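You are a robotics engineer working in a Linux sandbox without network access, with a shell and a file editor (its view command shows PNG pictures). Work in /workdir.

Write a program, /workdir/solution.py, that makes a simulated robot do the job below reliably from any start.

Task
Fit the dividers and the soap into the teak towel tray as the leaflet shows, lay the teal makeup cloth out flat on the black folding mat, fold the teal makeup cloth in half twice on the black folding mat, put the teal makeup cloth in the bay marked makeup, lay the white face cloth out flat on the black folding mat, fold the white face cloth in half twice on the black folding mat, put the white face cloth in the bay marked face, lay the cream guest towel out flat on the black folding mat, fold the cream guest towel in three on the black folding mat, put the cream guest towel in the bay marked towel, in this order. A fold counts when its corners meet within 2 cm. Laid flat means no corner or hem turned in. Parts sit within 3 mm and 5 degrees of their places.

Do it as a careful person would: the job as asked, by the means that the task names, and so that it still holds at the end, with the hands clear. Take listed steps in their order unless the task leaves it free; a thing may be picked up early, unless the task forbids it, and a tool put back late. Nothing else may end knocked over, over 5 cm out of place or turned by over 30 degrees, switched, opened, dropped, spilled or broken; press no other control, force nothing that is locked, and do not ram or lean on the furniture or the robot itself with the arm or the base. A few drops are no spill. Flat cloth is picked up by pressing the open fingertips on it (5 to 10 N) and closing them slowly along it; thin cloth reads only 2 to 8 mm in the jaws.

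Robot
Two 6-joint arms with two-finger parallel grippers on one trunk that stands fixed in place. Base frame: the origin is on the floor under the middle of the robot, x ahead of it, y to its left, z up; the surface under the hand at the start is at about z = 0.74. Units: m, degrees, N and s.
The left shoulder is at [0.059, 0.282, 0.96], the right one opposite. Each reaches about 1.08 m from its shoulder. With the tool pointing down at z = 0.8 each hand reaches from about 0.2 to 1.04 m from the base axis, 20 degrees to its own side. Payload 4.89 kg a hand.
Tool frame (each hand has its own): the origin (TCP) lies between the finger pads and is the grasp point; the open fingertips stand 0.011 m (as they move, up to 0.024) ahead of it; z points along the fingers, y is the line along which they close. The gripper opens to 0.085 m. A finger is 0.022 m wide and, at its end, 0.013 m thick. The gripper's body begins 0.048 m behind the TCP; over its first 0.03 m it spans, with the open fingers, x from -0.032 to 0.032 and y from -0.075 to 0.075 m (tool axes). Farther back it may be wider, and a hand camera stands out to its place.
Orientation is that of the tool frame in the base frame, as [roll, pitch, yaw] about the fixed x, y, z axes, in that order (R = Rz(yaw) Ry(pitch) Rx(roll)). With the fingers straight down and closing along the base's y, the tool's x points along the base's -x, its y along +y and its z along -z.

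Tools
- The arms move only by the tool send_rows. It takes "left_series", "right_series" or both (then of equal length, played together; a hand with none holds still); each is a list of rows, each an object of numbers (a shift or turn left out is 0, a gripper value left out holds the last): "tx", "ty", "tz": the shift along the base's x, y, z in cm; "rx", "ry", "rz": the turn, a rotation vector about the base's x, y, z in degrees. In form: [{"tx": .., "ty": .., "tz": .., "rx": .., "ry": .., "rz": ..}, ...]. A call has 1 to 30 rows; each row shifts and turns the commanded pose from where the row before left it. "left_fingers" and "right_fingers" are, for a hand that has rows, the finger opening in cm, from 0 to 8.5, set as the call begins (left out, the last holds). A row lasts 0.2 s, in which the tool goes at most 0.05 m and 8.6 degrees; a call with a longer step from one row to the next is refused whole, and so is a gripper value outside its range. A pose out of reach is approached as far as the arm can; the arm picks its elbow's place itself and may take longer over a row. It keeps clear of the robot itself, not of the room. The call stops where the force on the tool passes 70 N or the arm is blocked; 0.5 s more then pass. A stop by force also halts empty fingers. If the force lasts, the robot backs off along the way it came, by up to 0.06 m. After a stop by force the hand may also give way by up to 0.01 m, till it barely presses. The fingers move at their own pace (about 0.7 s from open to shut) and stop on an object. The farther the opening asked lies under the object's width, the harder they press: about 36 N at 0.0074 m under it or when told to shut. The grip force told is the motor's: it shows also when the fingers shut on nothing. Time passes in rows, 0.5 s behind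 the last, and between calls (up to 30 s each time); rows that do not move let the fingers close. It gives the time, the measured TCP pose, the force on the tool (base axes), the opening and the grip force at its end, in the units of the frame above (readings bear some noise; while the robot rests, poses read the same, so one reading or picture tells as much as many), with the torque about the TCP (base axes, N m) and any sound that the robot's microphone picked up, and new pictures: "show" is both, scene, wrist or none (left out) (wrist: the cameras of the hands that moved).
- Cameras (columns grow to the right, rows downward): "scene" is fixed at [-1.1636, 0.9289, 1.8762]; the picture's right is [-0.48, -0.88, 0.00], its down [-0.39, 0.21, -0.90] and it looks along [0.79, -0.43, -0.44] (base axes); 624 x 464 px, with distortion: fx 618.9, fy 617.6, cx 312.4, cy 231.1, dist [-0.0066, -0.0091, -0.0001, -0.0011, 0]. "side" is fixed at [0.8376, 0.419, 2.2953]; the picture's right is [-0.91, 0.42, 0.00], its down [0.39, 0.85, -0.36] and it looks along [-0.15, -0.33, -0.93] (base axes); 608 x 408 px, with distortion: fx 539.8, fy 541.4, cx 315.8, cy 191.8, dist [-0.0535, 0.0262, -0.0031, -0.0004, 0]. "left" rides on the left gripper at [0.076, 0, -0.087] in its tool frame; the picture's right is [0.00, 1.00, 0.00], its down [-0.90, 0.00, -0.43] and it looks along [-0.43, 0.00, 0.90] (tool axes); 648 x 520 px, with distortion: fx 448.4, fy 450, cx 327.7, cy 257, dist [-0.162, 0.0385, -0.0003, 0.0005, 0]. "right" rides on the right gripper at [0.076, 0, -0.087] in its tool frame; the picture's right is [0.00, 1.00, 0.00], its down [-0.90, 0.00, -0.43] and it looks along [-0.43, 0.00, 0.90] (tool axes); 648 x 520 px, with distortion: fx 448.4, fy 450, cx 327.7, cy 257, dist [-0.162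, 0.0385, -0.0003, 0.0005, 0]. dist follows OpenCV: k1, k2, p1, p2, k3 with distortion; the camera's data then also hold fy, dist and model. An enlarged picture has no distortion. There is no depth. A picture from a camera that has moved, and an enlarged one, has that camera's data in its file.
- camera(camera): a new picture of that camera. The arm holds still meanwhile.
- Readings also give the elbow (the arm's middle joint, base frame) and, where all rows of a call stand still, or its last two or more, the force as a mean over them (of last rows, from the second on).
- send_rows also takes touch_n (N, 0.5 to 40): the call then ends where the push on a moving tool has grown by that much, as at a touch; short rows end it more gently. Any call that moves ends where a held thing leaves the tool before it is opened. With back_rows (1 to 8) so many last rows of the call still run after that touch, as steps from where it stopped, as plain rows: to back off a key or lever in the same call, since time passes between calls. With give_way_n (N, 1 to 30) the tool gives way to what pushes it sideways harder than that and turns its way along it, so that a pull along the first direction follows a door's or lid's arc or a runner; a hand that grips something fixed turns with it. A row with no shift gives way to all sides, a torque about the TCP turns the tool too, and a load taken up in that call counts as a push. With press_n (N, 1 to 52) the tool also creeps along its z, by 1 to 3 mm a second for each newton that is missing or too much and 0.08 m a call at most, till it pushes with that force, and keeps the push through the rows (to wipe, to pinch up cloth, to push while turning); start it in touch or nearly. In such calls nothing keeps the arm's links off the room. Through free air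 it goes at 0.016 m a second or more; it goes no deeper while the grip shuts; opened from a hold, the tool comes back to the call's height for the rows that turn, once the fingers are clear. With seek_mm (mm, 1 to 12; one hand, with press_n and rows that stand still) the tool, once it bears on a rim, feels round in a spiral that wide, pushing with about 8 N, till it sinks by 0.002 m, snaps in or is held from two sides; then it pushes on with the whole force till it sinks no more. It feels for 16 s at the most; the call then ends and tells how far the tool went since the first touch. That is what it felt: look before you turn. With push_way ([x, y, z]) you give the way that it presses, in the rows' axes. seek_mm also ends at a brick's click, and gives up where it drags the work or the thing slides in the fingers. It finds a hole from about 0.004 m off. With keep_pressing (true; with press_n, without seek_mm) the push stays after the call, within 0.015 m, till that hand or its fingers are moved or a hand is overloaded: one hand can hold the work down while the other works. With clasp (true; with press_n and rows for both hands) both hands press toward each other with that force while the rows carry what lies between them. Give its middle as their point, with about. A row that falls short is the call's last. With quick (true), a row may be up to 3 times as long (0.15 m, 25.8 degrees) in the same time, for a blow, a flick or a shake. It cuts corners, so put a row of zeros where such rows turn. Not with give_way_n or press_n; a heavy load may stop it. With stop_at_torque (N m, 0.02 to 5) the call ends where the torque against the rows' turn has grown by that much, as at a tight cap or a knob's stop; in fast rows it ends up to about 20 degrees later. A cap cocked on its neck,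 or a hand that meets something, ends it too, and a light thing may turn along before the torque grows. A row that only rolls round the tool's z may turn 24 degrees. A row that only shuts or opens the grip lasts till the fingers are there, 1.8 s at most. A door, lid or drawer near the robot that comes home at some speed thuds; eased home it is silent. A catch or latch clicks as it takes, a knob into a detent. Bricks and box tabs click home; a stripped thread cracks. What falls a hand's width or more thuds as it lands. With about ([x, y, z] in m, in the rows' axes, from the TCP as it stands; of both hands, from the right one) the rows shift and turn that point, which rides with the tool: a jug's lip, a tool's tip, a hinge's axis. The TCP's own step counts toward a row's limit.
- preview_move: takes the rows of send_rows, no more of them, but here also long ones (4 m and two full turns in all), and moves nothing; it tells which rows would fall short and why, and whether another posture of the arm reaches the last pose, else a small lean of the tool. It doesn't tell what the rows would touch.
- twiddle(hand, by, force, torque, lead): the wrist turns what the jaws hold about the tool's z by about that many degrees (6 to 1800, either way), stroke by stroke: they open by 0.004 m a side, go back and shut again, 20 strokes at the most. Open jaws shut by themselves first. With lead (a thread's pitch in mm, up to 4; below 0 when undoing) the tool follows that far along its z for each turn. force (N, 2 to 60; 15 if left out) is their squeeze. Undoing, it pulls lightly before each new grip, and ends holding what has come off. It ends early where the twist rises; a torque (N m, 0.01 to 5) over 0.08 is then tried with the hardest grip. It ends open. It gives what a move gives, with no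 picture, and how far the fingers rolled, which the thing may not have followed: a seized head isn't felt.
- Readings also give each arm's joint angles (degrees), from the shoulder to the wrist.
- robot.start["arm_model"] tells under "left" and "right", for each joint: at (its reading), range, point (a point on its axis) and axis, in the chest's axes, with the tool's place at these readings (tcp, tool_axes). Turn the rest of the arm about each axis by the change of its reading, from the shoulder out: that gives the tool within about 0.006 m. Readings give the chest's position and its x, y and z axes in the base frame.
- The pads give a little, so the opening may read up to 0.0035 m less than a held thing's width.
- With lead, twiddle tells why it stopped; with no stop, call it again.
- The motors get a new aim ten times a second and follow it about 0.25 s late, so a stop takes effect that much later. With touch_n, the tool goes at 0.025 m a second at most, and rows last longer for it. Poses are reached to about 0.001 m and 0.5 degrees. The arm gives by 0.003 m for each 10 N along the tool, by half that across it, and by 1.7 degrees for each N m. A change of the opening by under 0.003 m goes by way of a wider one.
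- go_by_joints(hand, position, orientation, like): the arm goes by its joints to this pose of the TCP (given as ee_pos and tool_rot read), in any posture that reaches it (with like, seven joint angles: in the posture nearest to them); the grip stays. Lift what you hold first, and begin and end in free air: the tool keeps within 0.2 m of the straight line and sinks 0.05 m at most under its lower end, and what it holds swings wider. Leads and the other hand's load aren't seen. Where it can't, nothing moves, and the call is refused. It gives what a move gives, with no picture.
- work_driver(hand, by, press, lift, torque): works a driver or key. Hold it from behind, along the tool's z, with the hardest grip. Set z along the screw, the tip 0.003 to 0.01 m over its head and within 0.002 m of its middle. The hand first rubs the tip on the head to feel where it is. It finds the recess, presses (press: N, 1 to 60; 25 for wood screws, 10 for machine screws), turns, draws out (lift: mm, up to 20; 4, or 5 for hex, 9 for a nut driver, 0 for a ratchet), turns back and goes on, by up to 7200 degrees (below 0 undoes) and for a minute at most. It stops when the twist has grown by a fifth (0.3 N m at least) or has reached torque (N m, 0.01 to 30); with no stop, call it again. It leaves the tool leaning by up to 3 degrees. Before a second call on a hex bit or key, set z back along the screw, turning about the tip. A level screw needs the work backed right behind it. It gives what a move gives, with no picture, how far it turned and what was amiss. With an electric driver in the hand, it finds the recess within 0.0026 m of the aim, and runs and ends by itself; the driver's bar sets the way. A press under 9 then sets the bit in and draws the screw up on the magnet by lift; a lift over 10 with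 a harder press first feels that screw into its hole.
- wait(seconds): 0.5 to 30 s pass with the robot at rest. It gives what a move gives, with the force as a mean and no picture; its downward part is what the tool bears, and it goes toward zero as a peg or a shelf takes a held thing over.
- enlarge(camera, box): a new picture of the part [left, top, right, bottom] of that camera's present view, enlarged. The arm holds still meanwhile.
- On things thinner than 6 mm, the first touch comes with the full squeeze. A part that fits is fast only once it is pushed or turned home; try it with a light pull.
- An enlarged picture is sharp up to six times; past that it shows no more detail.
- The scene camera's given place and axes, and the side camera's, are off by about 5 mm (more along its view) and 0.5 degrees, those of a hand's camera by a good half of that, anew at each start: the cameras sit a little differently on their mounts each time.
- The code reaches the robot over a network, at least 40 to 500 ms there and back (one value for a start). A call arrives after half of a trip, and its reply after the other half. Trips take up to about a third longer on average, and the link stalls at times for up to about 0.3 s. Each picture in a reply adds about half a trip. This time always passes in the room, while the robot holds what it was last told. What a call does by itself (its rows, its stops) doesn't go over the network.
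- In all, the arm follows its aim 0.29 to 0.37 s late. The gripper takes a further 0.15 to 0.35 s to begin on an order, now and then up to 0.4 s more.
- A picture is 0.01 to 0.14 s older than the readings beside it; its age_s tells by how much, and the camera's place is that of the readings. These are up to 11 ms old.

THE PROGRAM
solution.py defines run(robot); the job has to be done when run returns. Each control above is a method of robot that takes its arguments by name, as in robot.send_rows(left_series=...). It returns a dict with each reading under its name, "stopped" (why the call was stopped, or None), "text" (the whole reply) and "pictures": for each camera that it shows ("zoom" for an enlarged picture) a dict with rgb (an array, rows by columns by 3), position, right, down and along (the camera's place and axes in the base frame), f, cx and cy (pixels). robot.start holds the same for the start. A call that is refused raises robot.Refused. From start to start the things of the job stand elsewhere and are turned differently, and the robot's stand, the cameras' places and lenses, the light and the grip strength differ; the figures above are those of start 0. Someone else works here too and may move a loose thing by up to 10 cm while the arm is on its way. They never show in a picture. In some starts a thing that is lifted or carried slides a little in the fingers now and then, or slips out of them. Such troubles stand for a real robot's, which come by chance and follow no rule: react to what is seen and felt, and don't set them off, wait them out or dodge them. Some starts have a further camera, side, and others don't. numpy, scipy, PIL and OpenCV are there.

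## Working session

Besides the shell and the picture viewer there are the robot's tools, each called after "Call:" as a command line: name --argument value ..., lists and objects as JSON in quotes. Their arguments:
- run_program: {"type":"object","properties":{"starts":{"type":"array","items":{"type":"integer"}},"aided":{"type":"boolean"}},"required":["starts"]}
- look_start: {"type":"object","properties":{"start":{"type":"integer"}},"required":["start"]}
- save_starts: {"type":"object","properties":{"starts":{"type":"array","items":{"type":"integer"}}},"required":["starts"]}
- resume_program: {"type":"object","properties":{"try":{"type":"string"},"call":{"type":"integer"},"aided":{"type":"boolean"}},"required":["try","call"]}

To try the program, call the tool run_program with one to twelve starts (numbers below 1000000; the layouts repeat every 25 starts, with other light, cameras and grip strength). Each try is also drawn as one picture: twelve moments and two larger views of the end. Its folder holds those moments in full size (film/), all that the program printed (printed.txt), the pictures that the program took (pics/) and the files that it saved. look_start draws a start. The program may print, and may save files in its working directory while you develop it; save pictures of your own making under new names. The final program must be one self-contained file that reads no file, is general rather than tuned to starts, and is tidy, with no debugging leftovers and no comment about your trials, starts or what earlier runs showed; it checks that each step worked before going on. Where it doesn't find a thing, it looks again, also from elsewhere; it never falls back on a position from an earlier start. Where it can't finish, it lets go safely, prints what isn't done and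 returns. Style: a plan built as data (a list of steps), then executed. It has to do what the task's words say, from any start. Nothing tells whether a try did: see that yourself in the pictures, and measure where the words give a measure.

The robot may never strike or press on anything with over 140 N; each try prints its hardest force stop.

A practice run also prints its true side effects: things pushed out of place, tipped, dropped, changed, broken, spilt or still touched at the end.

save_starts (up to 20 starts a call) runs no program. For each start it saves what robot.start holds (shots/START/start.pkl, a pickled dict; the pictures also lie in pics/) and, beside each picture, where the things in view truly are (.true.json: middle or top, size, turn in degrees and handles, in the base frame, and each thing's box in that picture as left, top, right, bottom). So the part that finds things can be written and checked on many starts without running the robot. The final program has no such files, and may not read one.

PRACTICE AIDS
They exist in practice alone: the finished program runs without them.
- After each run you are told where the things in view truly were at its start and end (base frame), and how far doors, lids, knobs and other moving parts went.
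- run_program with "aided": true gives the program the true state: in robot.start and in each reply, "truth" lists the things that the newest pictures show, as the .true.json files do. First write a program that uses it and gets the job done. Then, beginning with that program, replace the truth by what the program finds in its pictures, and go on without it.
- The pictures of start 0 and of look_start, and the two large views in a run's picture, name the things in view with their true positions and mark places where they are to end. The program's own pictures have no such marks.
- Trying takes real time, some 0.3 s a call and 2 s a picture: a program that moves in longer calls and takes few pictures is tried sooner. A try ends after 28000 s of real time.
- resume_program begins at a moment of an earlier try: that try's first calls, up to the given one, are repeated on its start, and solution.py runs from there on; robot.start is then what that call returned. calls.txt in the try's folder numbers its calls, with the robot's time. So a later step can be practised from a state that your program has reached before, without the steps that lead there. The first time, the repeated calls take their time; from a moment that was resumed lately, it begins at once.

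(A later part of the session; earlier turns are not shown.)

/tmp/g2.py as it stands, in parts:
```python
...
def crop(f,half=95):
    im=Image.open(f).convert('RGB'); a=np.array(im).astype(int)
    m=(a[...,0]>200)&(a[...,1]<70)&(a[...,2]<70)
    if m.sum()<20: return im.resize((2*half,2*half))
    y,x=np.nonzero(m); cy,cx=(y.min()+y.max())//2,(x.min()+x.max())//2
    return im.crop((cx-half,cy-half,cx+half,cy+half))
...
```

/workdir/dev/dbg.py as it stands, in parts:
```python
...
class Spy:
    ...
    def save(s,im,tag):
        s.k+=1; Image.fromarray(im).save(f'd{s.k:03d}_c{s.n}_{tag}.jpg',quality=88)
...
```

View /workdir/v/a.png

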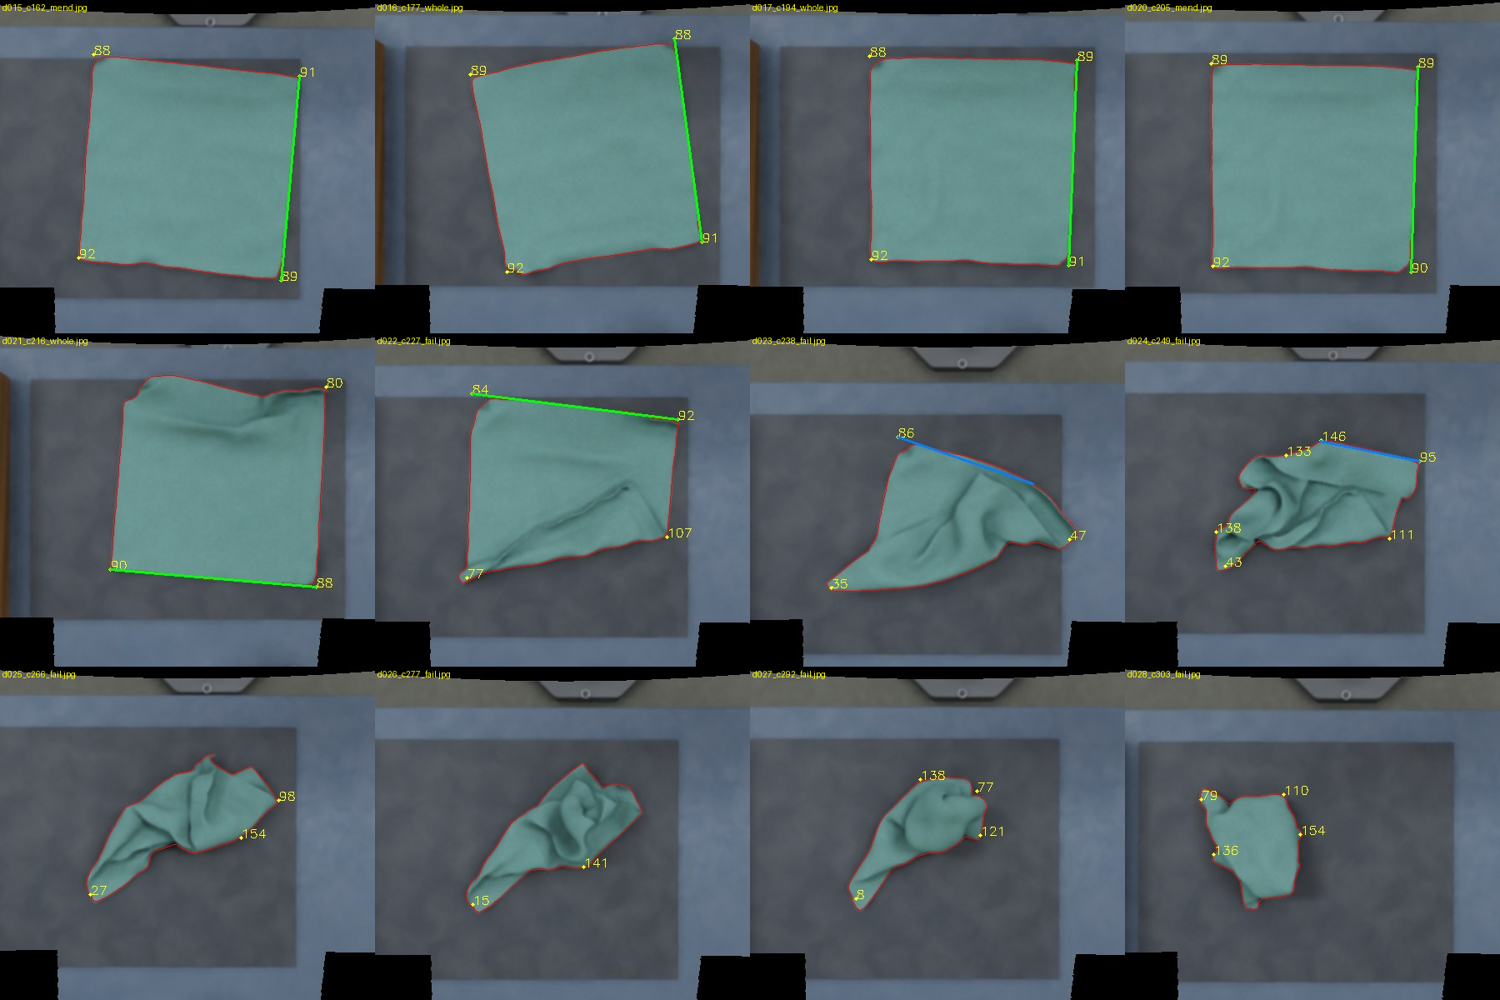

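```bash
cd /workdir; grep -E 'stopped in|fell short' runs/023_start15/log.txt | grep -v '^#' | cut -c1-215; grep -B3 -A3 'limit at 70' runs/023_start15/log.txt | cut -c1-220 | head -8; echo; grep -E 'stopped in' runs/022_start0/log.txt | grep -v '^#' | cut -c1-200 | head -14;  grep -m1 -B7 'left the tool' runs/022_start0/log.txt | cut -c1-240
```

```text
221 t=461.6 (4) 13  L [0.691,0.0077,0.8592] [-179,1,86] F[4.1,-0.4,-5.5] w0.0021 g43.7 R [0.6747,-0.1843,0.8631] [180,0,-95] F[4.7,-2.2,-5.7] w0.0 g34.5 stopped in row 5 (right hand): the held thing left the tool; t
232 t=482.0 (5) 13  L [0.5992,-0.0036,0.9103] [180,1,101] F[3.4,-5.9,-4.6] w0.002 g43.4 R [0.636,-0.1851,0.9096] [-179,0,-79] F[-0.3,-0.7,-0.8] w0.0 g35.4 stopped in row 6 (right hand): the held thing left the tool;
243 t=508.7 (5) 20  L [0.5853,-0.0521,0.9234] [-173,15,167] F[1.7,-2.4,-3.4] w0.0013 g43.5 R [0.6675,-0.0721,0.9358] [180,9,-14] F[0.7,-0.1,-0.5] w0.0 g35.7 stopped in row 6 (right hand): the held thing left the too
260 t=546.4 (8) 5  L [0.541,-0.0048,0.9304] [180,0,116] F[-0.4,-0.3,0.3] w0.0024 g43.7 R [0.6322,-0.1817,0.9037] [-178,-2,-64] F[-1.3,0.4,-0.3] w0.0 g29.0 stops so far: 1, the hardest at 70 N stopped in row 5 (right
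271 t=568.4 (4) 5  L [0.5607,-0.0108,0.8772] [-179,0,118] F[4.0,1.7,-4.8] w0.0019 g43.1 R [0.6447,-0.1717,0.8768] [180,0,-62] F[4.0,-0.6,-4.7] w0.0002 g32.7 stops so far: 1, the hardest at 70 N stopped in row 5 (rig
286 t=601.5 (8) 6  L [0.5245,-0.0596,0.9249] [180,0,127] F[2.9,0.5,-2.1] w0.003 g18.3 R [0.6269,-0.1946,0.9206] [-180,0,-53] F[1.3,-1.4,-2.2] w0.0002 g35.4 stops so far: 1, the hardest at 70 N stopped in row 6 (righ
297 t=625.4 (8) 27  L [0.6348,-0.1655,1.0138] [-179,1,170] F[1.0,-0.2,-1.4] w0.0001 g34.6 stops so far: 1, the hardest at 70 N stopped in row 8 (left hand): the held thing left the tool; the commanded pose is now th
321 t=681.6 (11) 21  L [0.5649,-0.2244,1.1134] [176,1,65] F[-2.2,-2.0,2.1] w0.0 g35.6 stops so far: 1, the hardest at 70 N stopped in row 13 (left hand): the held thing left the tool; the commanded pose is now the m
334 t=712.2 (6) 19  L [0.5355,-0.192,1.0312] [-179,0,-139] F[0.3,0.6,-0.4] w0.0002 g35.1 stops so far: 1, the hardest at 70 N stopped in row 8 (left hand): the held thing left the tool; the commanded pose is now the
259 t=544.7 (9) 4 {'right_fingers': 0, 'press_n': 7} R [0.6878,-0.1543,0.7688] [180,0,-64] F[-1.0,-0.4,7.4] w0.0027 g43.3 
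# closed [('right', 0.0027, 43.3)]
# pinched 0.054 [('right', 0.0027, 43.3, 0)]
260 t=546.4 (8) 5  L [0.541,-0.0048,0.9304] [180,0,116] F[-0.4,-0.3,0.3] w0.0024 g43.7 R [0.6322,-0.1817,0.9037] [-178,-2,-64] F[-1.3,0.4,-0.3] w0.0 g29.0 stops so far: 1, the hardest at 70 N stopped in row 5 (right hand
# P    stopped in row 5 (right hand): the force on the tool passed its limit at 70 N (the readings are from after the stop); the commanded pose is now the measured one
261 t=549.0 (6) 9  L [0.6002,-0.0325,0.8053] [180,0,116] F[0.0,0.8,0.1] w0.0024 g43.9 R [0.6913,-0.2081,0.8076] [180,0,-63] F[-0.2,0.1,-0.2] w0.0 g28.0 stops so far: 1, the hardest at 70 N
262 t=550.4 (3) 1 {'left_fingers': 1.74, 'right_fingers': 1.5} L [0.6,-0.0325,0.8051] [180,0,116] F[0.9,0.4,0.1] w0.0173 g0.0 R [0.6912,-0.2081,0.8077] [180,0,-63] F[-0.4,0.0,-0.5] w0.015 g0.0 stops so far: 1, the hardes
263 t=551.8 (3) 3  L [0.5953,-0.0313,0.9246] [180,0,116] F[-0.7,0.5,0.0] w0.0173 g0.1 stops so far: 1, the hardest at 70 N

80 t=148.0 (3) 20  R [0.6945,-0.3063,0.8413] [180,0,-138] F[0.6,1.3,-0.9] w0.0 g29.3 stopped in row 11 (right hand): the held thing left the tool; the commanded pose is now the measured one
451 t=964.1 (3) 12  L [0.6736,0.0666,0.8657] [-180,0,90] F[0.5,-0.1,-1.6] w0.0 g29.3 R [0.6714,-0.115,0.863] [179,2,-90] F[0.7,0.3,-1.5] w0.0011 g35.9 stopped in row 5 (left hand): the held thing left
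452 t=965.8 (3) 7  L [0.6031,0.0227,0.8697] [180,0,90] F[-0.9,0.7,0.1] w0.0 g28.8 R [0.6021,-0.155,0.8669] [-179,0,-90] F[-0.7,-0.2,0.4] w0.0 g28.5 stopped in row 6 (right hand): the held thing left t
462 t=985.9 (4) 4  L [0.5185,0.0205,0.902] [-180,4,-180] F[5.9,0.8,-4.6] w0.0022 g36.3 R [0.6868,0.0237,0.9034] [-179,5,1] F[0.3,0.2,-0.8] w0.0 g26.5 stopped in row 4 (right hand): the held thing left
473 t=1013.2 (6) 17  L [0.6906,0.0219,0.9613] [179,-1,19] F[0.6,0.5,1.0] w0.0 g29.9 R [0.5154,-0.0417,0.9585] [-179,2,-161] F[0.1,1.1,-0.6] w0.0018 g36.1 stopped in row 7 (left hand): the held thing l
484 t=1033.5 (5) 16  L [0.6322,0.0492,0.8939] [180,0,51] F[-0.5,0.0,1.1] w0.0001 g29.4 R [0.5247,-0.0786,0.8938] [180,1,-129] F[5.1,3.0,-2.4] w0.0025 g36.0 stopped in row 5 (left hand): the held thing
495 t=1059.3 (5) 18  L [0.6396,-0.0428,0.9493] [-180,10,11] F[-0.5,-0.4,0.0] w0.0 g26.5 R [0.5651,-0.0555,0.9377] [179,20,-169] F[-0.7,-0.2,-0.2] w0.0 g27.8 stopped in row 6 (left hand): the held thin
506 t=1082.5 (7) 16  L [0.6107,0.0103,0.949] [180,4,54] F[0.2,0.2,-1.3] w0.0003 g27.1 R [0.5493,-0.0721,0.9415] [-179,4,-126] F[3.6,1.0,-2.9] w0.0018 g36.1 stopped in row 6 (left hand): the held thing
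517 t=1111.0 (6) 24  L [0.5727,-0.0512,0.9061] [179,13,176] F[2.8,1.1,-1.4] w0.0 g27.6 R [0.6427,-0.065,0.9118] [-180,19,-6] F[3.2,-0.2,-3.8] w0.0 g28.6 stopped in row 6 (right hand): the held thing l
528 t=1135.2 (5) 16  L [0.6511,0.0354,0.889] [-180,-1,76] F[0.9,0.6,-2.2] w0.0002 g26.5 R [0.6152,-0.1029,0.8878] [179,0,-104] F[1.4,-0.9,-2.0] w0.0022 g36.3 stopped in row 6 (left hand): the held thi
541 t=1164.1 (5) 23  L [0.5484,0.0421,0.986] [180,0,94] F[1.5,0.6,-0.9] w0.0 g29.1 stopped in row 7 (left hand): the held thing left the tool; the commanded pose is now the measured one
554 t=1193.0 (6) 19  L [0.5964,-0.0683,0.9441] [179,-5,82] F[9.4,11.1,-15.1] w0.002 g35.7 stops so far: 1, the hardest at 79 N stopped in row 7 (left hand): the force on the tool passed its limit at 7
565 t=1214.2 (6) 24  L [0.5655,0.1057,1.0299] [179,0,81] F[0.0,0.9,0.1] w0.0001 g25.4 stops so far: 1, the hardest at 79 N stopped in row 8 (left hand): the held thing left the tool; the commanded pos
576 t=1237.5 (8) 20  L [0.5605,-0.0736,1.0371] [179,0,74] F[0.6,1.4,-0.5] w0.0 g28.9 stops so far: 1, the hardest at 79 N stopped in row 8 (left hand): the held thing left the tool; the commanded pose
75 camera {'camera': 'right'}
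# hover [ 0.827 -0.15 ] 158.44784612076776 0.7631578947368421
76 t=139.9 (1) 4 {'right_fingers': 8.5} R [0.8271,-0.148,0.8012] [180,0,-110] F[0.3,-0.2,0.4] w0.0851 g0.1 
77 t=141.8 (1) 6 {'touch_n': 5} R [0.8259,-0.1514,0.7712] [180,0,-110] F[0.4,0.5,0.6] w0.0851 g0.0 
78 t=143.8 (3) 1 {'right_fingers': 0} R [0.8258,-0.1513,0.7716] [180,0,-110] F[-0.5,0.0,2.4] w0.0722 g35.7 
# grasped [-1.077 -1.595  0.6  ] [0.047 0.035 0.094]
79 t=145.3 (3) 4  R [0.8267,-0.1509,0.7954] [180,0,-110] F[1.3,0.3,-1.3] w0.0722 g35.5 
80 t=148.0 (3) 20  R [0.6945,-0.3063,0.8413] [180,0,-138] F[0.6,1.3,-0.9] w0.0 g29.3 stopped in row 11 (right hand): the held thing left the tool; the commanded pose is now the measured one
```

```bash
cd /workdir; grep -B8 -A2 'limit at 70' runs/023_start7/log.txt | grep -v '^# P' | cut -c1-250 | head -24; python - <<'E'
import glob
from PIL import Image,ImageDraw
fs=[f for f in sorted(glob.glob('runs/023_start7/d*.jpg')) if 'corner' not in f][1:21]
W=Image.new('RGB',(5*480,4*420))
for i,f in enumerate(fs):
    t=Image.open(f).crop((120,30,600,450)); ImageDraw.Draw(t).text((3,3),f.split('/')[-1],fill='yellow'); W.paste(t,(i%5*480,i//5*420))
W.resize((1600,1120)).save('v/a.png')
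E
```

```text
182 t=453.4 (2) 2  L [0.4463,0.1417,0.8646] [180,0,88] F[0.5,0.7,0.6] w0.0502 g0.0 R [0.4335,-0.1567,0.8652] [-180,0,-92] F[0.1,-0.7,0.2] w0.0502 g0.2 
183 t=456.9 (2) 12 {'right_fingers': 8.5} L [0.3995,0.3984,1.0437] [180,0,120] F[-0.3,-0.3,-1.0] w0.0502 g0.1 R [0.5987,-0.0223,1.1342] [180,-14,180] F[-0.1,-0.4,-0.6] w0.0849 g0.1 
184 camera {'camera': 'right'}
# STATE stretch 0.292 [ 12.189 364.485  22.702 354.627] [357.714 362.02 ] [0. 0. 0. 0.] [0. 0. 0. 0.] [-102.634   10.084] [ 75.508  75.508  54.443 100.703]
# drag_out [0.441 0.172]
185 t=461.9 (2) 10 {'left_fingers': 5.0} L [0.4418,0.137,0.8284] [-180,0,93] F[-0.8,0.0,-0.2] w0.0502 g0.0 R [0.4017,-0.441,1.0453] [-180,0,-120] F[-0.9,-0.1,0.2] w0.0849 g0.0 
186 t=463.6 (1) 3  L [0.4423,0.1357,0.771] [-180,0,93] F[-0.3,-1.0,1.1] w0.0502 g0.0 
187 t=465.5 (1) 4 {'press_n': 7} L [0.4425,0.1359,0.7638] [180,0,93] F[-0.6,-0.2,7.5] w0.0502 g1.0 
188 t=467.5 (4) 4 {'left_fingers': 0, 'press_n': 7} L [0.4421,0.1355,0.7672] [180,0,93] F[-0.3,0.3,1.2] w0.0036 g39.8 stops so far: 1, the hardest at 70 N stopped in row 1 (left hand): the force on the tool passed its limit at 70 N (the readings are 
189 t=470.1 (6) 1 {'left_fingers': 1.86, 'right_fingers': 8.5} L [0.4421,0.1355,0.7674] [180,0,93] F[-0.4,0.0,-1.2] w0.0187 g0.1 R [0.4006,-0.4413,1.0454] [-180,0,-120] F[-0.2,0.0,-0.5] w0.0849 g0.0 stops so far: 1, the hardest at 70 N
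190 t=472.0 (3) 4  L [0.4435,0.1353,0.9237] [180,0,93] F[-0.2,-0.5,0.4] w0.0187 g0.1 stops so far: 1, the hardest at 70 N
--
214 t=534.8 (1) 2  L [0.4463,0.1466,0.8634] [180,0,88] F[0.5,-0.4,-0.3] w0.0501 g0.1 R [0.4353,-0.1596,0.8634] [-180,0,-92] F[-0.8,-0.2,1.3] w0.0504 g0.0 stops so far: 1, the hardest at 70 N
215 t=538.2 (2) 12 {'right_fingers': 8.5} L [0.4005,0.3977,1.0461] [-180,0,120] F[0.9,1.1,0.0] w0.0501 g0.0 R [0.5973,-0.0204,1.1375] [-180,-15,180] F[1.3,0.9,0.1] w0.085 g0.0 stops so far: 1, the hardest at 70 N
216 camera {'camera': 'right'}
# STATE stretch 0.308 [  6.533 387.041  17.108 379.083] [389.104 377.248] [0. 0. 0. 0.] [0. 0. 0. 0.] [-114.107    9.405] [ 45.905  45.905  26.434 103.473]
# drag_out [0.434 0.181]
217 t=542.3 (3) 10 {'left_fingers': 5.0} L [0.4271,0.1444,0.8249] [-180,0,77] F[-0.3,0.0,0.0] w0.0501 g0.1 R [0.3968,-0.4426,1.0429] [-180,0,-120] F[-0.6,-0.5,0.5] w0.085 g0.1 stops so far: 1, the hardest at 70 N
218 t=544.0 (1) 3  L [0.4255,0.1464,0.7718] [180,0,77] F[0.6,-0.3,-0.3] w0.0501 g0.0 stops so far: 1, the hardest at 70 N
219 t=545.8 (1) 4 {'press_n': 7} L [0.4252,0.146,0.7638] [180,0,77] F[-1.7,-1.9,2.8] w0.0504 g1.1 stops so far: 1, the hardest at 70 N
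220 t=547.7 (4) 4 {'left_fingers': 0, 'press_n': 7} L [0.4254,0.1458,0.7673] [-180,0,77] F[-0.9,0.2,0.3] w0.0032 g39.9 stops so far: 2, the hardest at 70 N stopped in row 1 (left hand): the force on the tool passed its limit at 70 N (the readings are
221 t=549.6 (4) 1 {'left_fingers': 1.82, 'right_fingers': 8.5} L [0.4254,0.1459,0.7674] [-180,0,77] F[1.0,0.2,0.4] w0.0186 g0.1 R [0.3969,-0.4426,1.0431] [-180,0,-120] F[0.4,0.6,-0.1] w0.085 g0.0 stops so far: 2, the hardest at 70 N
222 t=551.5 (3) 4  L [0.4247,0.1441,0.9221] [180,0,77] F[-0.5,0.8,-1.1] w0.0186 g0.0 stops so far: 2, the hardest at 70 N
```

View /workdir/v/a.png

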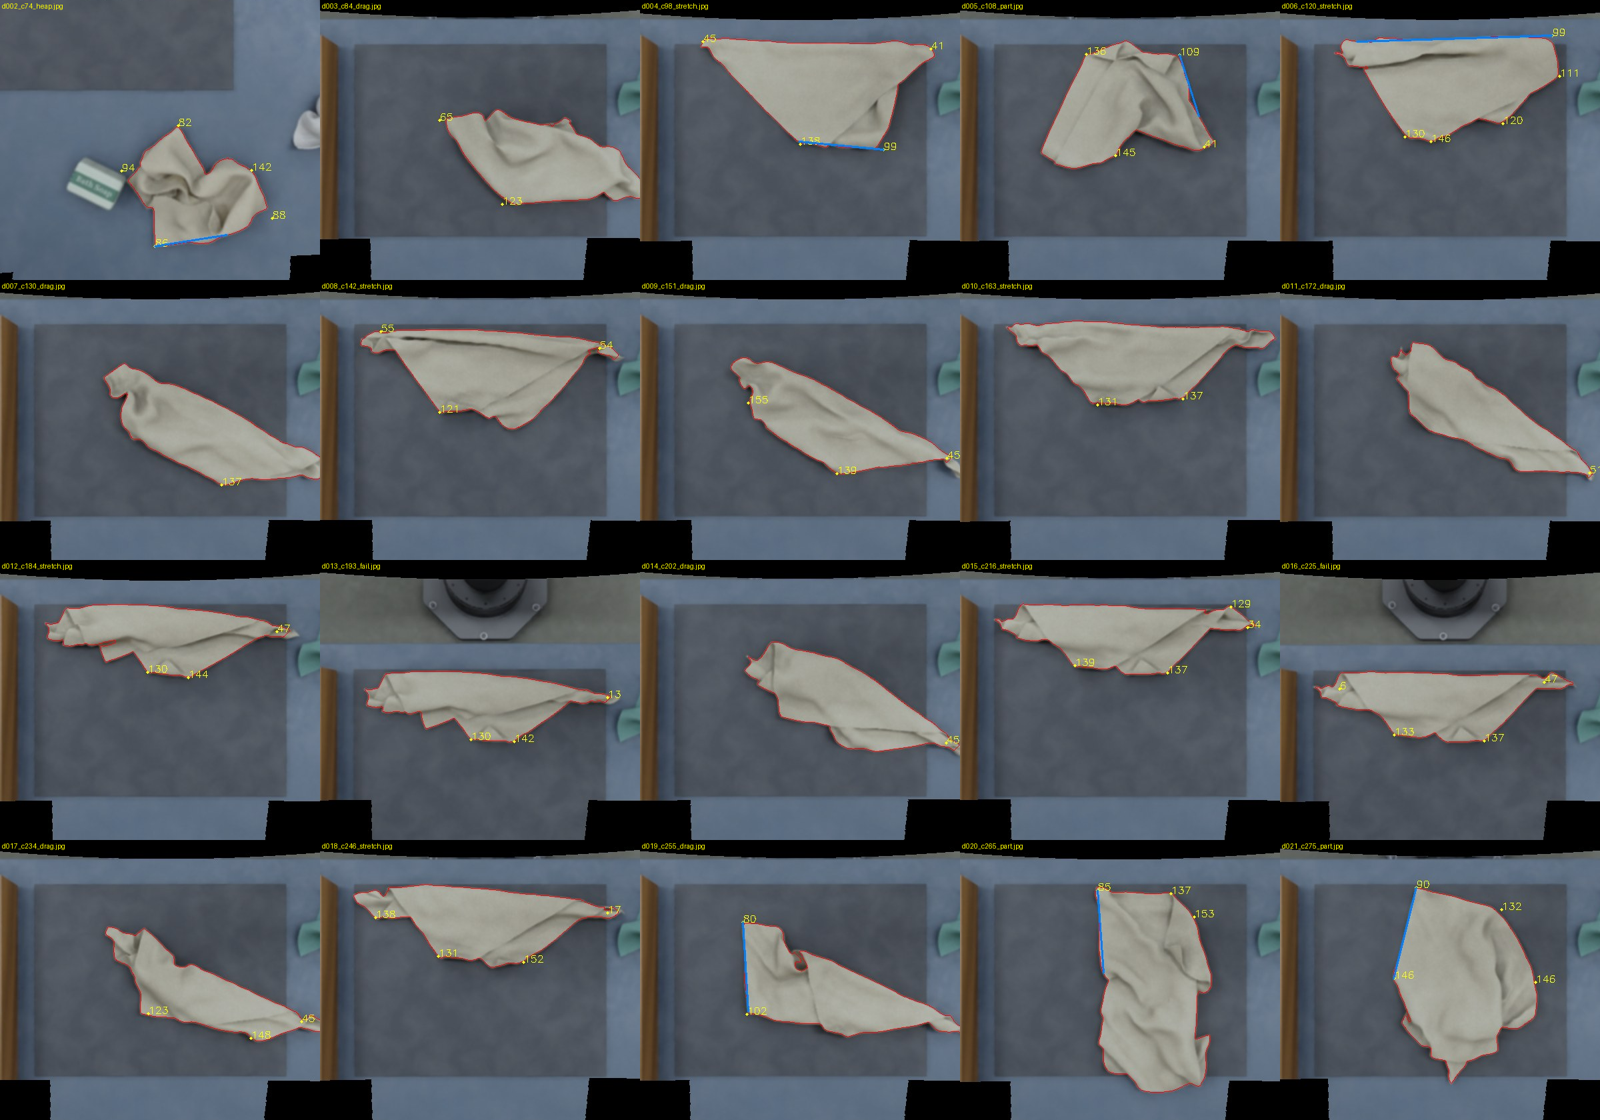

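```bash
cd /workdir; ls; ls dev; wc -l dev/p*.py; cat dev/driver.txt
```

```text
dev
pics
runs
shots
solution.py
start0
tools
v
__pycache__
base.py
core.py
dbg.py
driver.txt
driver017.txt
driver021.txt
driver022.txt
fake.py
looks.py
off.py
old_p2.txt
old_p4e.txt
old_p5.txt
old_p5b.txt
old_p5c.txt
old_p5d.txt
old_p5e.txt
old_p5f.txt
old_p5g.txt
p1_motion.py
p2_vision.py
p3_eyes.py
p4_parts.py
p5_cloth.py
p6_plan.py
replay.py
truth.py
vis.py
  335 dev/p1_motion.py
  331 dev/p2_vision.py
   71 dev/p3_eyes.py
  364 dev/p4_parts.py
  674 dev/p5_cloth.py
   55 dev/p6_plan.py
 1830 total
import sys,os; sys.path.insert(0,'/workdir/dev')
import core,dbg,numpy as np,traceback
STARTS=[0,1,2,3,4,6,7,9,11,14,15,19]
VAR=[dict(FOLD_BRUSH=0.012),dict(FOLD_BRUSH=0.0105),dict(FOLD_BRUSH=0.008),dict(FOLD_BRUSH=0.0115),dict(FOLD_BRUSH=0.010)]
def run(robot):
    spy=dbg.Spy(robot); dbg.hook(core,spy); n=dbg.layout(); k=[2*STARTS.index(n) if n in STARTS else n]
    core.TIME_LIMIT=1300; S={}
    def say(*a): print(*[str(x)[:60] for x in a]) if 'failed' in a[0] or 'Stop' in a[0] else 0; spy.say('P',*a)
    core.print=say
    def scene(tag,p,half=0.14):
        c=spy.start['pictures']['scene']; d=np.asarray(p)-c['position']; z=d@c['along']
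        u,v=c['cx']+c['f']*(d@c['right'])/z,c['cy']+c['f']*(d@c['down'])/z; r=max(c['f']*half/z,20); H,W=c['rgb'].shape[:2]
        box=[int(max(0,u-r)),int(max(0,v-r*0.8)),int(min(W,u+r)),int(min(H,v+r*0.8))]
        try: spy.save(spy.enlarge(camera='scene',box=box)['pictures']['zoom']['rgb'],'Z'+tag)
        except Exception as x: spy.say('nozoom',repr(x)[:80])
    def snap(tag,*args):
        if tag is None: dbg.TAG[0]=args[0]; return
        if tag=='begin': S['a'],S['e'],S['t'],S['c']=args; S['c'].dice=np.random.default_rng(n); return
        if tag=='failed':
            if not isinstance(args[0],core.Trouble): spy.say('EXC',traceback.format_exc())
            return
        if os.environ.get('FAKE'): return
        e=S['e']
        if tag=='corner':
            sheet,j=args; p=sheet.corners[j]; h='left' if p[1]>0 else 'right'; out=core.unit(p-sheet.middle)
            yaw=core.wrap(core.heading(out)+90,180)
            try:
                v=e.view(h,p,0.2,yaw,core.MAT,45); u,w=v.pixels(np.append(p-0.012*out,core.MAT+0.004)).astype(int)
                spy.save(np.ascontiguousarray(v.rgb[max(0,w-60):w+60,max(0,u-75):u+75]),'corner')
            except Exception as x: spy.say('noinspect',x)
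        if tag=='inspect' and dbg.TAG[0]!='pick' and args[0] is not core.CREAM:
            h=S['c'].better_hand
            try: spy.save(e.view(h,args[1]-(0.02,0),0.24,-40*core.SIDE[h],core.MAT,40).rgb,'inspect')
            except core.Trouble as x: spy.say('noinspect',x)
    core.snap=snap
    W=core.ClothWork; half,lay,look=W.fold_in_half,W.lay_flat,W.look
    def fold(w,cloth):
        v=VAR[k[0]%len(VAR)]; k[0]+=1; core.__dict__.update(v); spy.say('VAR',v); dbg.TAG[0]='flat'; return half(w,cloth)
    def flat(w,cloth): dbg.TAG[0]='heap'; spy.say('CLOTH',cloth.name); return lay(w,cloth)
    def lk(w,*a): S['blob']=look(w,*a); return S['blob']
    W.fold_in_half,W.lay_flat,W.look=fold,flat,lk
    def lenient(f,bay=False):
        def g(w,cloth):
            try: return f(w,cloth)
            except core.Undone as x:
                spy.say('REJECT',x)
                if bay: w.stowed.append(cloth); return
                s=core.Sheet(S['blob'])
                if not s.measures(cloth.folded if f.__name__=='seen_folded' else (0.246,0.123),0.03): raise
                return s
        return g
    W.seen_halved,W.seen_folded,W.check_bay=lenient(W.seen_halved),lenient(W.seen_folded),lenient(W.check_bay,True)
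    plan=core.make_plan
    def mk(*a):
        p=plan(*a)
        return p[:4]+p[12:15]+p[4:12]+p[15:] if STARTS.index(n)%3==0 else p
    core.make_plan=mk
    fit=core.TrayWork.fit
    core.TrayWork.fit=lambda t,p: t.find_tray() if p is core.SOAP else fit(t,p)
    dbg.guarded(spy,lambda: core.run(spy))
```

```bash
cd /workdir; cat dev/p1_motion.py
```

```text
"""Fits the dividers and the soap into the towel tray, then lays flat, folds and puts away three cloths.

Everything is found with the hand cameras. The plan is a list of steps; each step checks its own result,
and one that fails is tried again, for a cloth from laying it flat."""

import contextlib
import itertools
from collections import Counter, namedtuple

import cv2
import numpy as np
from scipy import ndimage, optimize, spatial
from scipy.spatial.transform import Rotation

HANDS = ("left", "right")
SIDE = {"left": 1, "right": -1}
OTHER = {"left": "right", "right": "left"}

# The robot (m).
TIP = 0.024                                  # shut fingertips ahead of the TCP
WRIST = 0.242                                # wrist centre behind the TCP
ARM_LENGTH = 0.805                           # usable distance from shoulder to first wrist joint
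LENS = np.array([0.076, 0.0, -0.087])        # hand camera in the tool frame
WIDE = 0.085
TIME_LIMIT = 4000                            # s
LEANS = [s * t for t in (0, 2, 4, 6, 8, 10, 13, 16, 20, 24, 28, 32) for s in (1, -1)][1:]
FINGERS_DOWN = Rotation.from_euler("xyz", [180, 0, 180], degrees=True)


def note(*a):
    pass


def draw(*a, **k):
    pass


def snap(*a, **k):
    pass


class Trouble(Exception):
    """A move or a check went wrong; the step may be tried again."""


class Short(Trouble):
    """An arm did not get as far as it was told to."""


class Slipped(Trouble):
    """The robot felt what it held leave the fingers."""


class Undone(Trouble):
    """A cloth has lost its shape and has to be laid flat again."""


class Hopeless(Exception):
    """No further try is worth beginning."""


# ---------------------------------------------------------------- geometry

def unit(v):
    return np.asarray(v, float) / max(np.linalg.norm(v), 1e-9)


def heading(v):
    return np.degrees(np.arctan2(v[1], v[0]))


def way(angle):
    return np.array([np.cos(np.radians(angle)), np.sin(np.radians(angle))])


def across(v):
    return np.array([-v[1], v[0]])


def millimetres(lengths):
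    return ", ".join(f"{1000 * length:.0f}" for length in lengths) + " mm"


def wrap(angle, period=360):
    return (angle + period / 2) % period - period / 2


def pose(xy, z, yaw=0.0, lean=(0.0, 0.0)):
    """Fingertip point, turn about the vertical and the level way the fingers lean (degrees).

    At yaw 0 the jaws close along y and the camera is on the robot's side of the hand."""
    return np.array([xy[0], xy[1], z, yaw, lean[0], lean[1]], float)


def shifted(q, xy=(0.0, 0.0), z=0.0):
    return q + pose(xy, z)


def rotation_of(q):
    return (Rotation.from_rotvec([q[5], -q[4], 0], degrees=True)
            * Rotation.from_euler("z", q[3], degrees=True) * FINGERS_DOWN)


def tcp_of(q):
    return q[:3] - rotation_of(q).apply([0, 0, TIP])


def edge_drop(q):
    """How much lower than the fingertips' middle their edge stands when the hand leans."""
    return 0.011 * np.sin(np.radians(np.linalg.norm(q[4:])))


def drawn_back(opening):
    """How far the fingertips draw back when the jaws open that wide."""
    return 0.013 * (opening / WIDE) ** 2.5


def shoulder(hand):
    return np.array([0.06, 0.42 * SIDE[hand], 0.96])


def wrist_of(hand, q):
    """Wrist centre, second and first wrist joint, and the shoulder joint in the forearm's plane."""
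    axis = rotation_of(q).apply([0, 0, 1])
    wrist = q[:3] - (WRIST + TIP) * axis
    out = (wrist - shoulder(hand))[:2]
    turn = heading(out) + SIDE[hand] * np.degrees(np.arcsin(min(1, 0.134 / np.linalg.norm(out))))
    normal = np.append(across(way(turn)), 0)
    second = wrist - 0.1 * unit(np.cross(axis, normal))
    return wrist, second, second + 0.134 * SIDE[hand] * normal, shoulder(hand)


def arm_stretch(hand, q):
    first, root = wrist_of(hand, q)[2:]
    return np.linalg.norm(first - root)


def arm_spheres(hand, q):
    """Rows of (x, y, z, radius) that roughly fill the hand, its camera and plug, the wrist and the forearm."""
    wrist, second, first, root = wrist_of(hand, q)
    half = (first - root) / 2
    up = unit(np.cross(half, np.cross([0, 0, 1], half)))
    elbow = root + half + up * np.sqrt(max(0, 0.41 ** 2 - half @ half))
    x, y, z = rotation_of(q).as_matrix().T
    body = q[:3] - 0.09 * z
    links = [(q[:3] - 0.01 * z, body, 0.016), (body - 0.04 * y, body + 0.04 * y, 0.03), (body, wrist - 0.02 * z, 0.042),
             (body, tcp_of(q) + LENS[0] * x + LENS[2] * z, 0.028), (body - 0.034 * x, body - 0.034 * x - 0.05 * z, 0.016),
             (wrist, second, 0.055), (second, first, 0.055), (first, elbow, 0.05)]
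    return np.vstack([np.c_[np.linspace(a, b, 7), np.full(7, radius)] for a, b, radius in links])


def gap_between(a, b):
    return (spatial.distance.cdist(a[:, :3], b[:, :3]) - a[:, 3:] - b[:, 3]).min()


def arm_gap(poses):
    """The room left between the two arms."""
    return gap_between(*(arm_spheres(h, poses[h]) for h in HANDS))


def wrist_roll(hand, q):
    """The angle of the arm's last joint."""
    wrist, second = wrist_of(hand, q)[:2]
    return q[3] + wrap(heading(rotation_of(q).inv().apply(second - wrist)) - q[3])


def in_reach(hand, q, length=ARM_LENGTH):
    return arm_stretch(hand, q) < length and abs(wrist_roll(hand, q)) < 168


def leaned(hand, q, along=None, length=ARM_LENGTH):
    """The pose, leaned just far enough to be in reach (away from the shoulder, or along a line)."""
    out = unit(q[:2] - shoulder(hand)[:2])
    step = out if along is None else along * np.sign(along @ out)
    q = q.copy()
    for _ in range(45):
        if arm_stretch(hand, q) < length:
            break
        q[4:] += step
    return q


def paired(poses, lines=None, above=0.0):
    """Both poses, leaned as little as will keep them in reach and clear of each other.

    Each hand leans along its line only. The poses stay good that far above. None if no lean will do."""
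    def usable(h, q):
        return in_reach(h, q) and in_reach(h, shifted(q, z=above))

    if all(usable(h, q) for h, q in poses.items()) and arm_gap(poses) > 0.015:
        return poses
    apart = unit(poses["left"][:2] - poses["right"][:2])
    choices = []
    for h in HANDS:
        ways = [lines[h]] if lines else [apart, unit(poses[h][:2] - shoulder(h)[:2])]
        tried = [(t * t, poses[h] + pose((0, 0), 0, 0, t * w)) for w in ways for t in LEANS]
        choices.append([(cost, q, arm_spheres(h, q)) for cost, q in tried if usable(h, q)])
    for left, right in sorted(itertools.product(*choices), key=lambda pair: pair[0][0] + pair[1][0]):
        if gap_between(left[2], right[2]) > 0.015:
            return {"left": left[1], "right": right[1]}


# ---------------------------------------------------------------- moving

class Arms:
    """Moves both hands through fingertip poses and keeps the newest readings."""

    def __init__(self, robot):
        self.robot = robot
        self.reading = robot.start
        self.aim = {h: pose((0, 0), 0) for h in HANDS}
        for h in HANDS:
            self.aim[h] = self.measured(h)

    def call(self, name, **arguments):
        try:
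            reply = getattr(self.robot, name)(**arguments)
        except self.robot.Refused as refusal:
            raise Trouble(f"{name} was refused: {refusal}")
        if "left_ee_pos" in reply:
            self.reading = reply
        return reply

    def tool(self, hand):
        return (np.array(self.reading[hand + "_ee_pos"]),
                Rotation.from_euler("xyz", self.reading[hand + "_tool_rot"], degrees=True))

    def measured(self, hand):
        tcp, turn = self.tool(hand)
        axis = turn.apply([0, 0, 1])
        lean = unit(axis[:2]) * np.degrees(np.arccos(np.clip(-axis[2], -1, 1)))
        upright = Rotation.from_rotvec([-lean[1], lean[0], 0], degrees=True) * turn
        yaw = heading(-upright.apply([1, 0, 0]))
        yaw = self.aim[hand][3] + wrap(yaw - self.aim[hand][3])
        tip = tcp + TIP * axis
        return pose(tip, tip[2], yaw, lean)

    def check_time(self):
        if self.reading["time_s"] > TIME_LIMIT:
            raise Hopeless("the job has taken too long")

    def width(self, hand):
        return self.reading[hand + "_grip_width"]

    def grip(self, hand):
        return self.reading[hand + "_grasp_force"]

    def go(self, paths, speed=0.24, fingers=None, rest=0, **options):
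        """Takes each hand through its list of poses, in step. Returns whether a touch ended it."""
        paths = {h: np.atleast_2d(p) for h, p in paths.items()}
        still = {h: (p == self.aim[h]).all() for h, p in paths.items()}
        track = {h: [self.aim[h] if still[h] else self.measured(h)] for h in paths}
        for i in range(max(len(p) for p in paths.values())):
            legs = {h: (track[h][-1], p[min(i, len(p) - 1)]) for h, p in paths.items()}
            count = 1
            for a, b in legs.values():
                turn = np.hypot(b[3] - a[3], np.linalg.norm(b[4:] - a[4:]))
                length = np.linalg.norm(b[:3] - a[:3])
                count = max(count, turn / 8, length / (0.2 * speed),
                            (length + TIP * np.radians(np.linalg.norm(b[4:] - a[4:]))) / 0.049)
            for h, (a, b) in legs.items():
                track[h] += list(np.linspace(a, b, int(np.ceil(count)) + 1)[1:])
        for poses in track.values():
            poses += [poses[-1]] * rest
        total = len(next(iter(track.values()))) - 1
        size = int(np.ceil(total / np.ceil(total / 30)))
        for first in range(0, total, size):
            part = {h: poses[first:first + size + 1] for h, poses in track.items()}
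            arguments = {h + "_series": [row_between(a, b) for a, b in zip(p, p[1:])] for h, p in part.items()}
            arguments.update({h + "_fingers": round(100 * w, 2) for h, w in (fingers or {}).items() if first == 0})
            stopped = self.call("send_rows", **arguments, **options)["stopped"]
            astray = False
            for h, p in part.items():
                self.aim[h] = p[-1]
                now = self.measured(h)
                off = np.linalg.norm(now[:3] - p[-1][:3]) > 0.012 or np.abs(now[3:] - p[-1][3:]).max() > 4
                if stopped or off or "press_n" in options:
                    self.aim[h] = now
                astray |= off and "press_n" not in options
            if stopped and "as much as was asked" in stopped:
                return True
            if stopped:
                raise (Slipped if "left the tool" in stopped else Trouble)(stopped)
            if astray:
                snap("short", arguments)
                raise Short("an arm fell short of its aim")
        return False

    def travel(self, goals, **options):
        """A free move by the first route on which the arms keep clear of each other; tried higher up if it fails."""
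        end = {**self.aim, **goals}
        for rise in (0, 0.08, 0.16):
            now = dict(self.aim)
            high = {h: leaned(h, pose(q, min(q[2] + rise, 1.1), q[3])) for h, q in now.items()} if rise else now
            wide = [{h: shifted(q[h], (-0.04, 0.13 * SIDE[h])) for h in HANDS} for q in (high, end)]
            routes = [[end], [{**high, "left": end["left"]}, end], [{**high, "right": end["right"]}, end],
                      [wide[1], end], [*wide, end]]

            def room(route):
                return min(arm_gap({h: a[h] + t * (b[h] - a[h]) for h in HANDS})
                           for a, b in zip([high] + route, route) for t in np.linspace(0.1, 1, 8))

            route = next((r for r in routes if room(r) > 0.015 + rise / 2), None) or max(routes, key=room)
            try:
                return self.go({h: [stop[h] for stop in [high] * bool(rise) + route] for h in HANDS}, **options)
            except Short:
                if rise > 0.1:
                    raise

    def settle(self, hand, q):
        """Repeats a short move until the hand reads as standing just there."""
        for _ in range(4):
            self.go({hand: q + 1e-9 * (self.aim[hand] == q)}, speed=0.08, rest=1)
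            miss = self.measured(hand) - q
            note("settle", 1000 * miss[:3], miss[3:])
            if np.abs(miss[:3]).max() < 0.0005 and np.abs(miss[3:]).max() < 0.2:
                break

    def clear_away(self):
        """Opens the hands and lifts them, as far as they will go."""
        with contextlib.suppress(Trouble):
            self.stay(HANDS, fingers={h: min(WIDE, self.width(h) + 0.015) for h in HANDS})
        for h, q in list(self.aim.items()):
            with contextlib.suppress(Trouble):
                self.go({h: leaned(h, shifted(q, z=max(0, 0.9 - q[2])))})

    def stay(self, hands, rows=1, **options):
        return self.go({h: self.aim[h] for h in hands}, rest=rows - 1, **options)


def row_between(a, b):
    shift = 100 * (tcp_of(b) - tcp_of(a))
    turn = (rotation_of(b) * rotation_of(a).inv()).as_rotvec(degrees=True)
    return {k: round(float(v), 4) for k, v in zip(("tx", "ty", "tz", "rx", "ry", "rz"), (*shift, *turn))}
```

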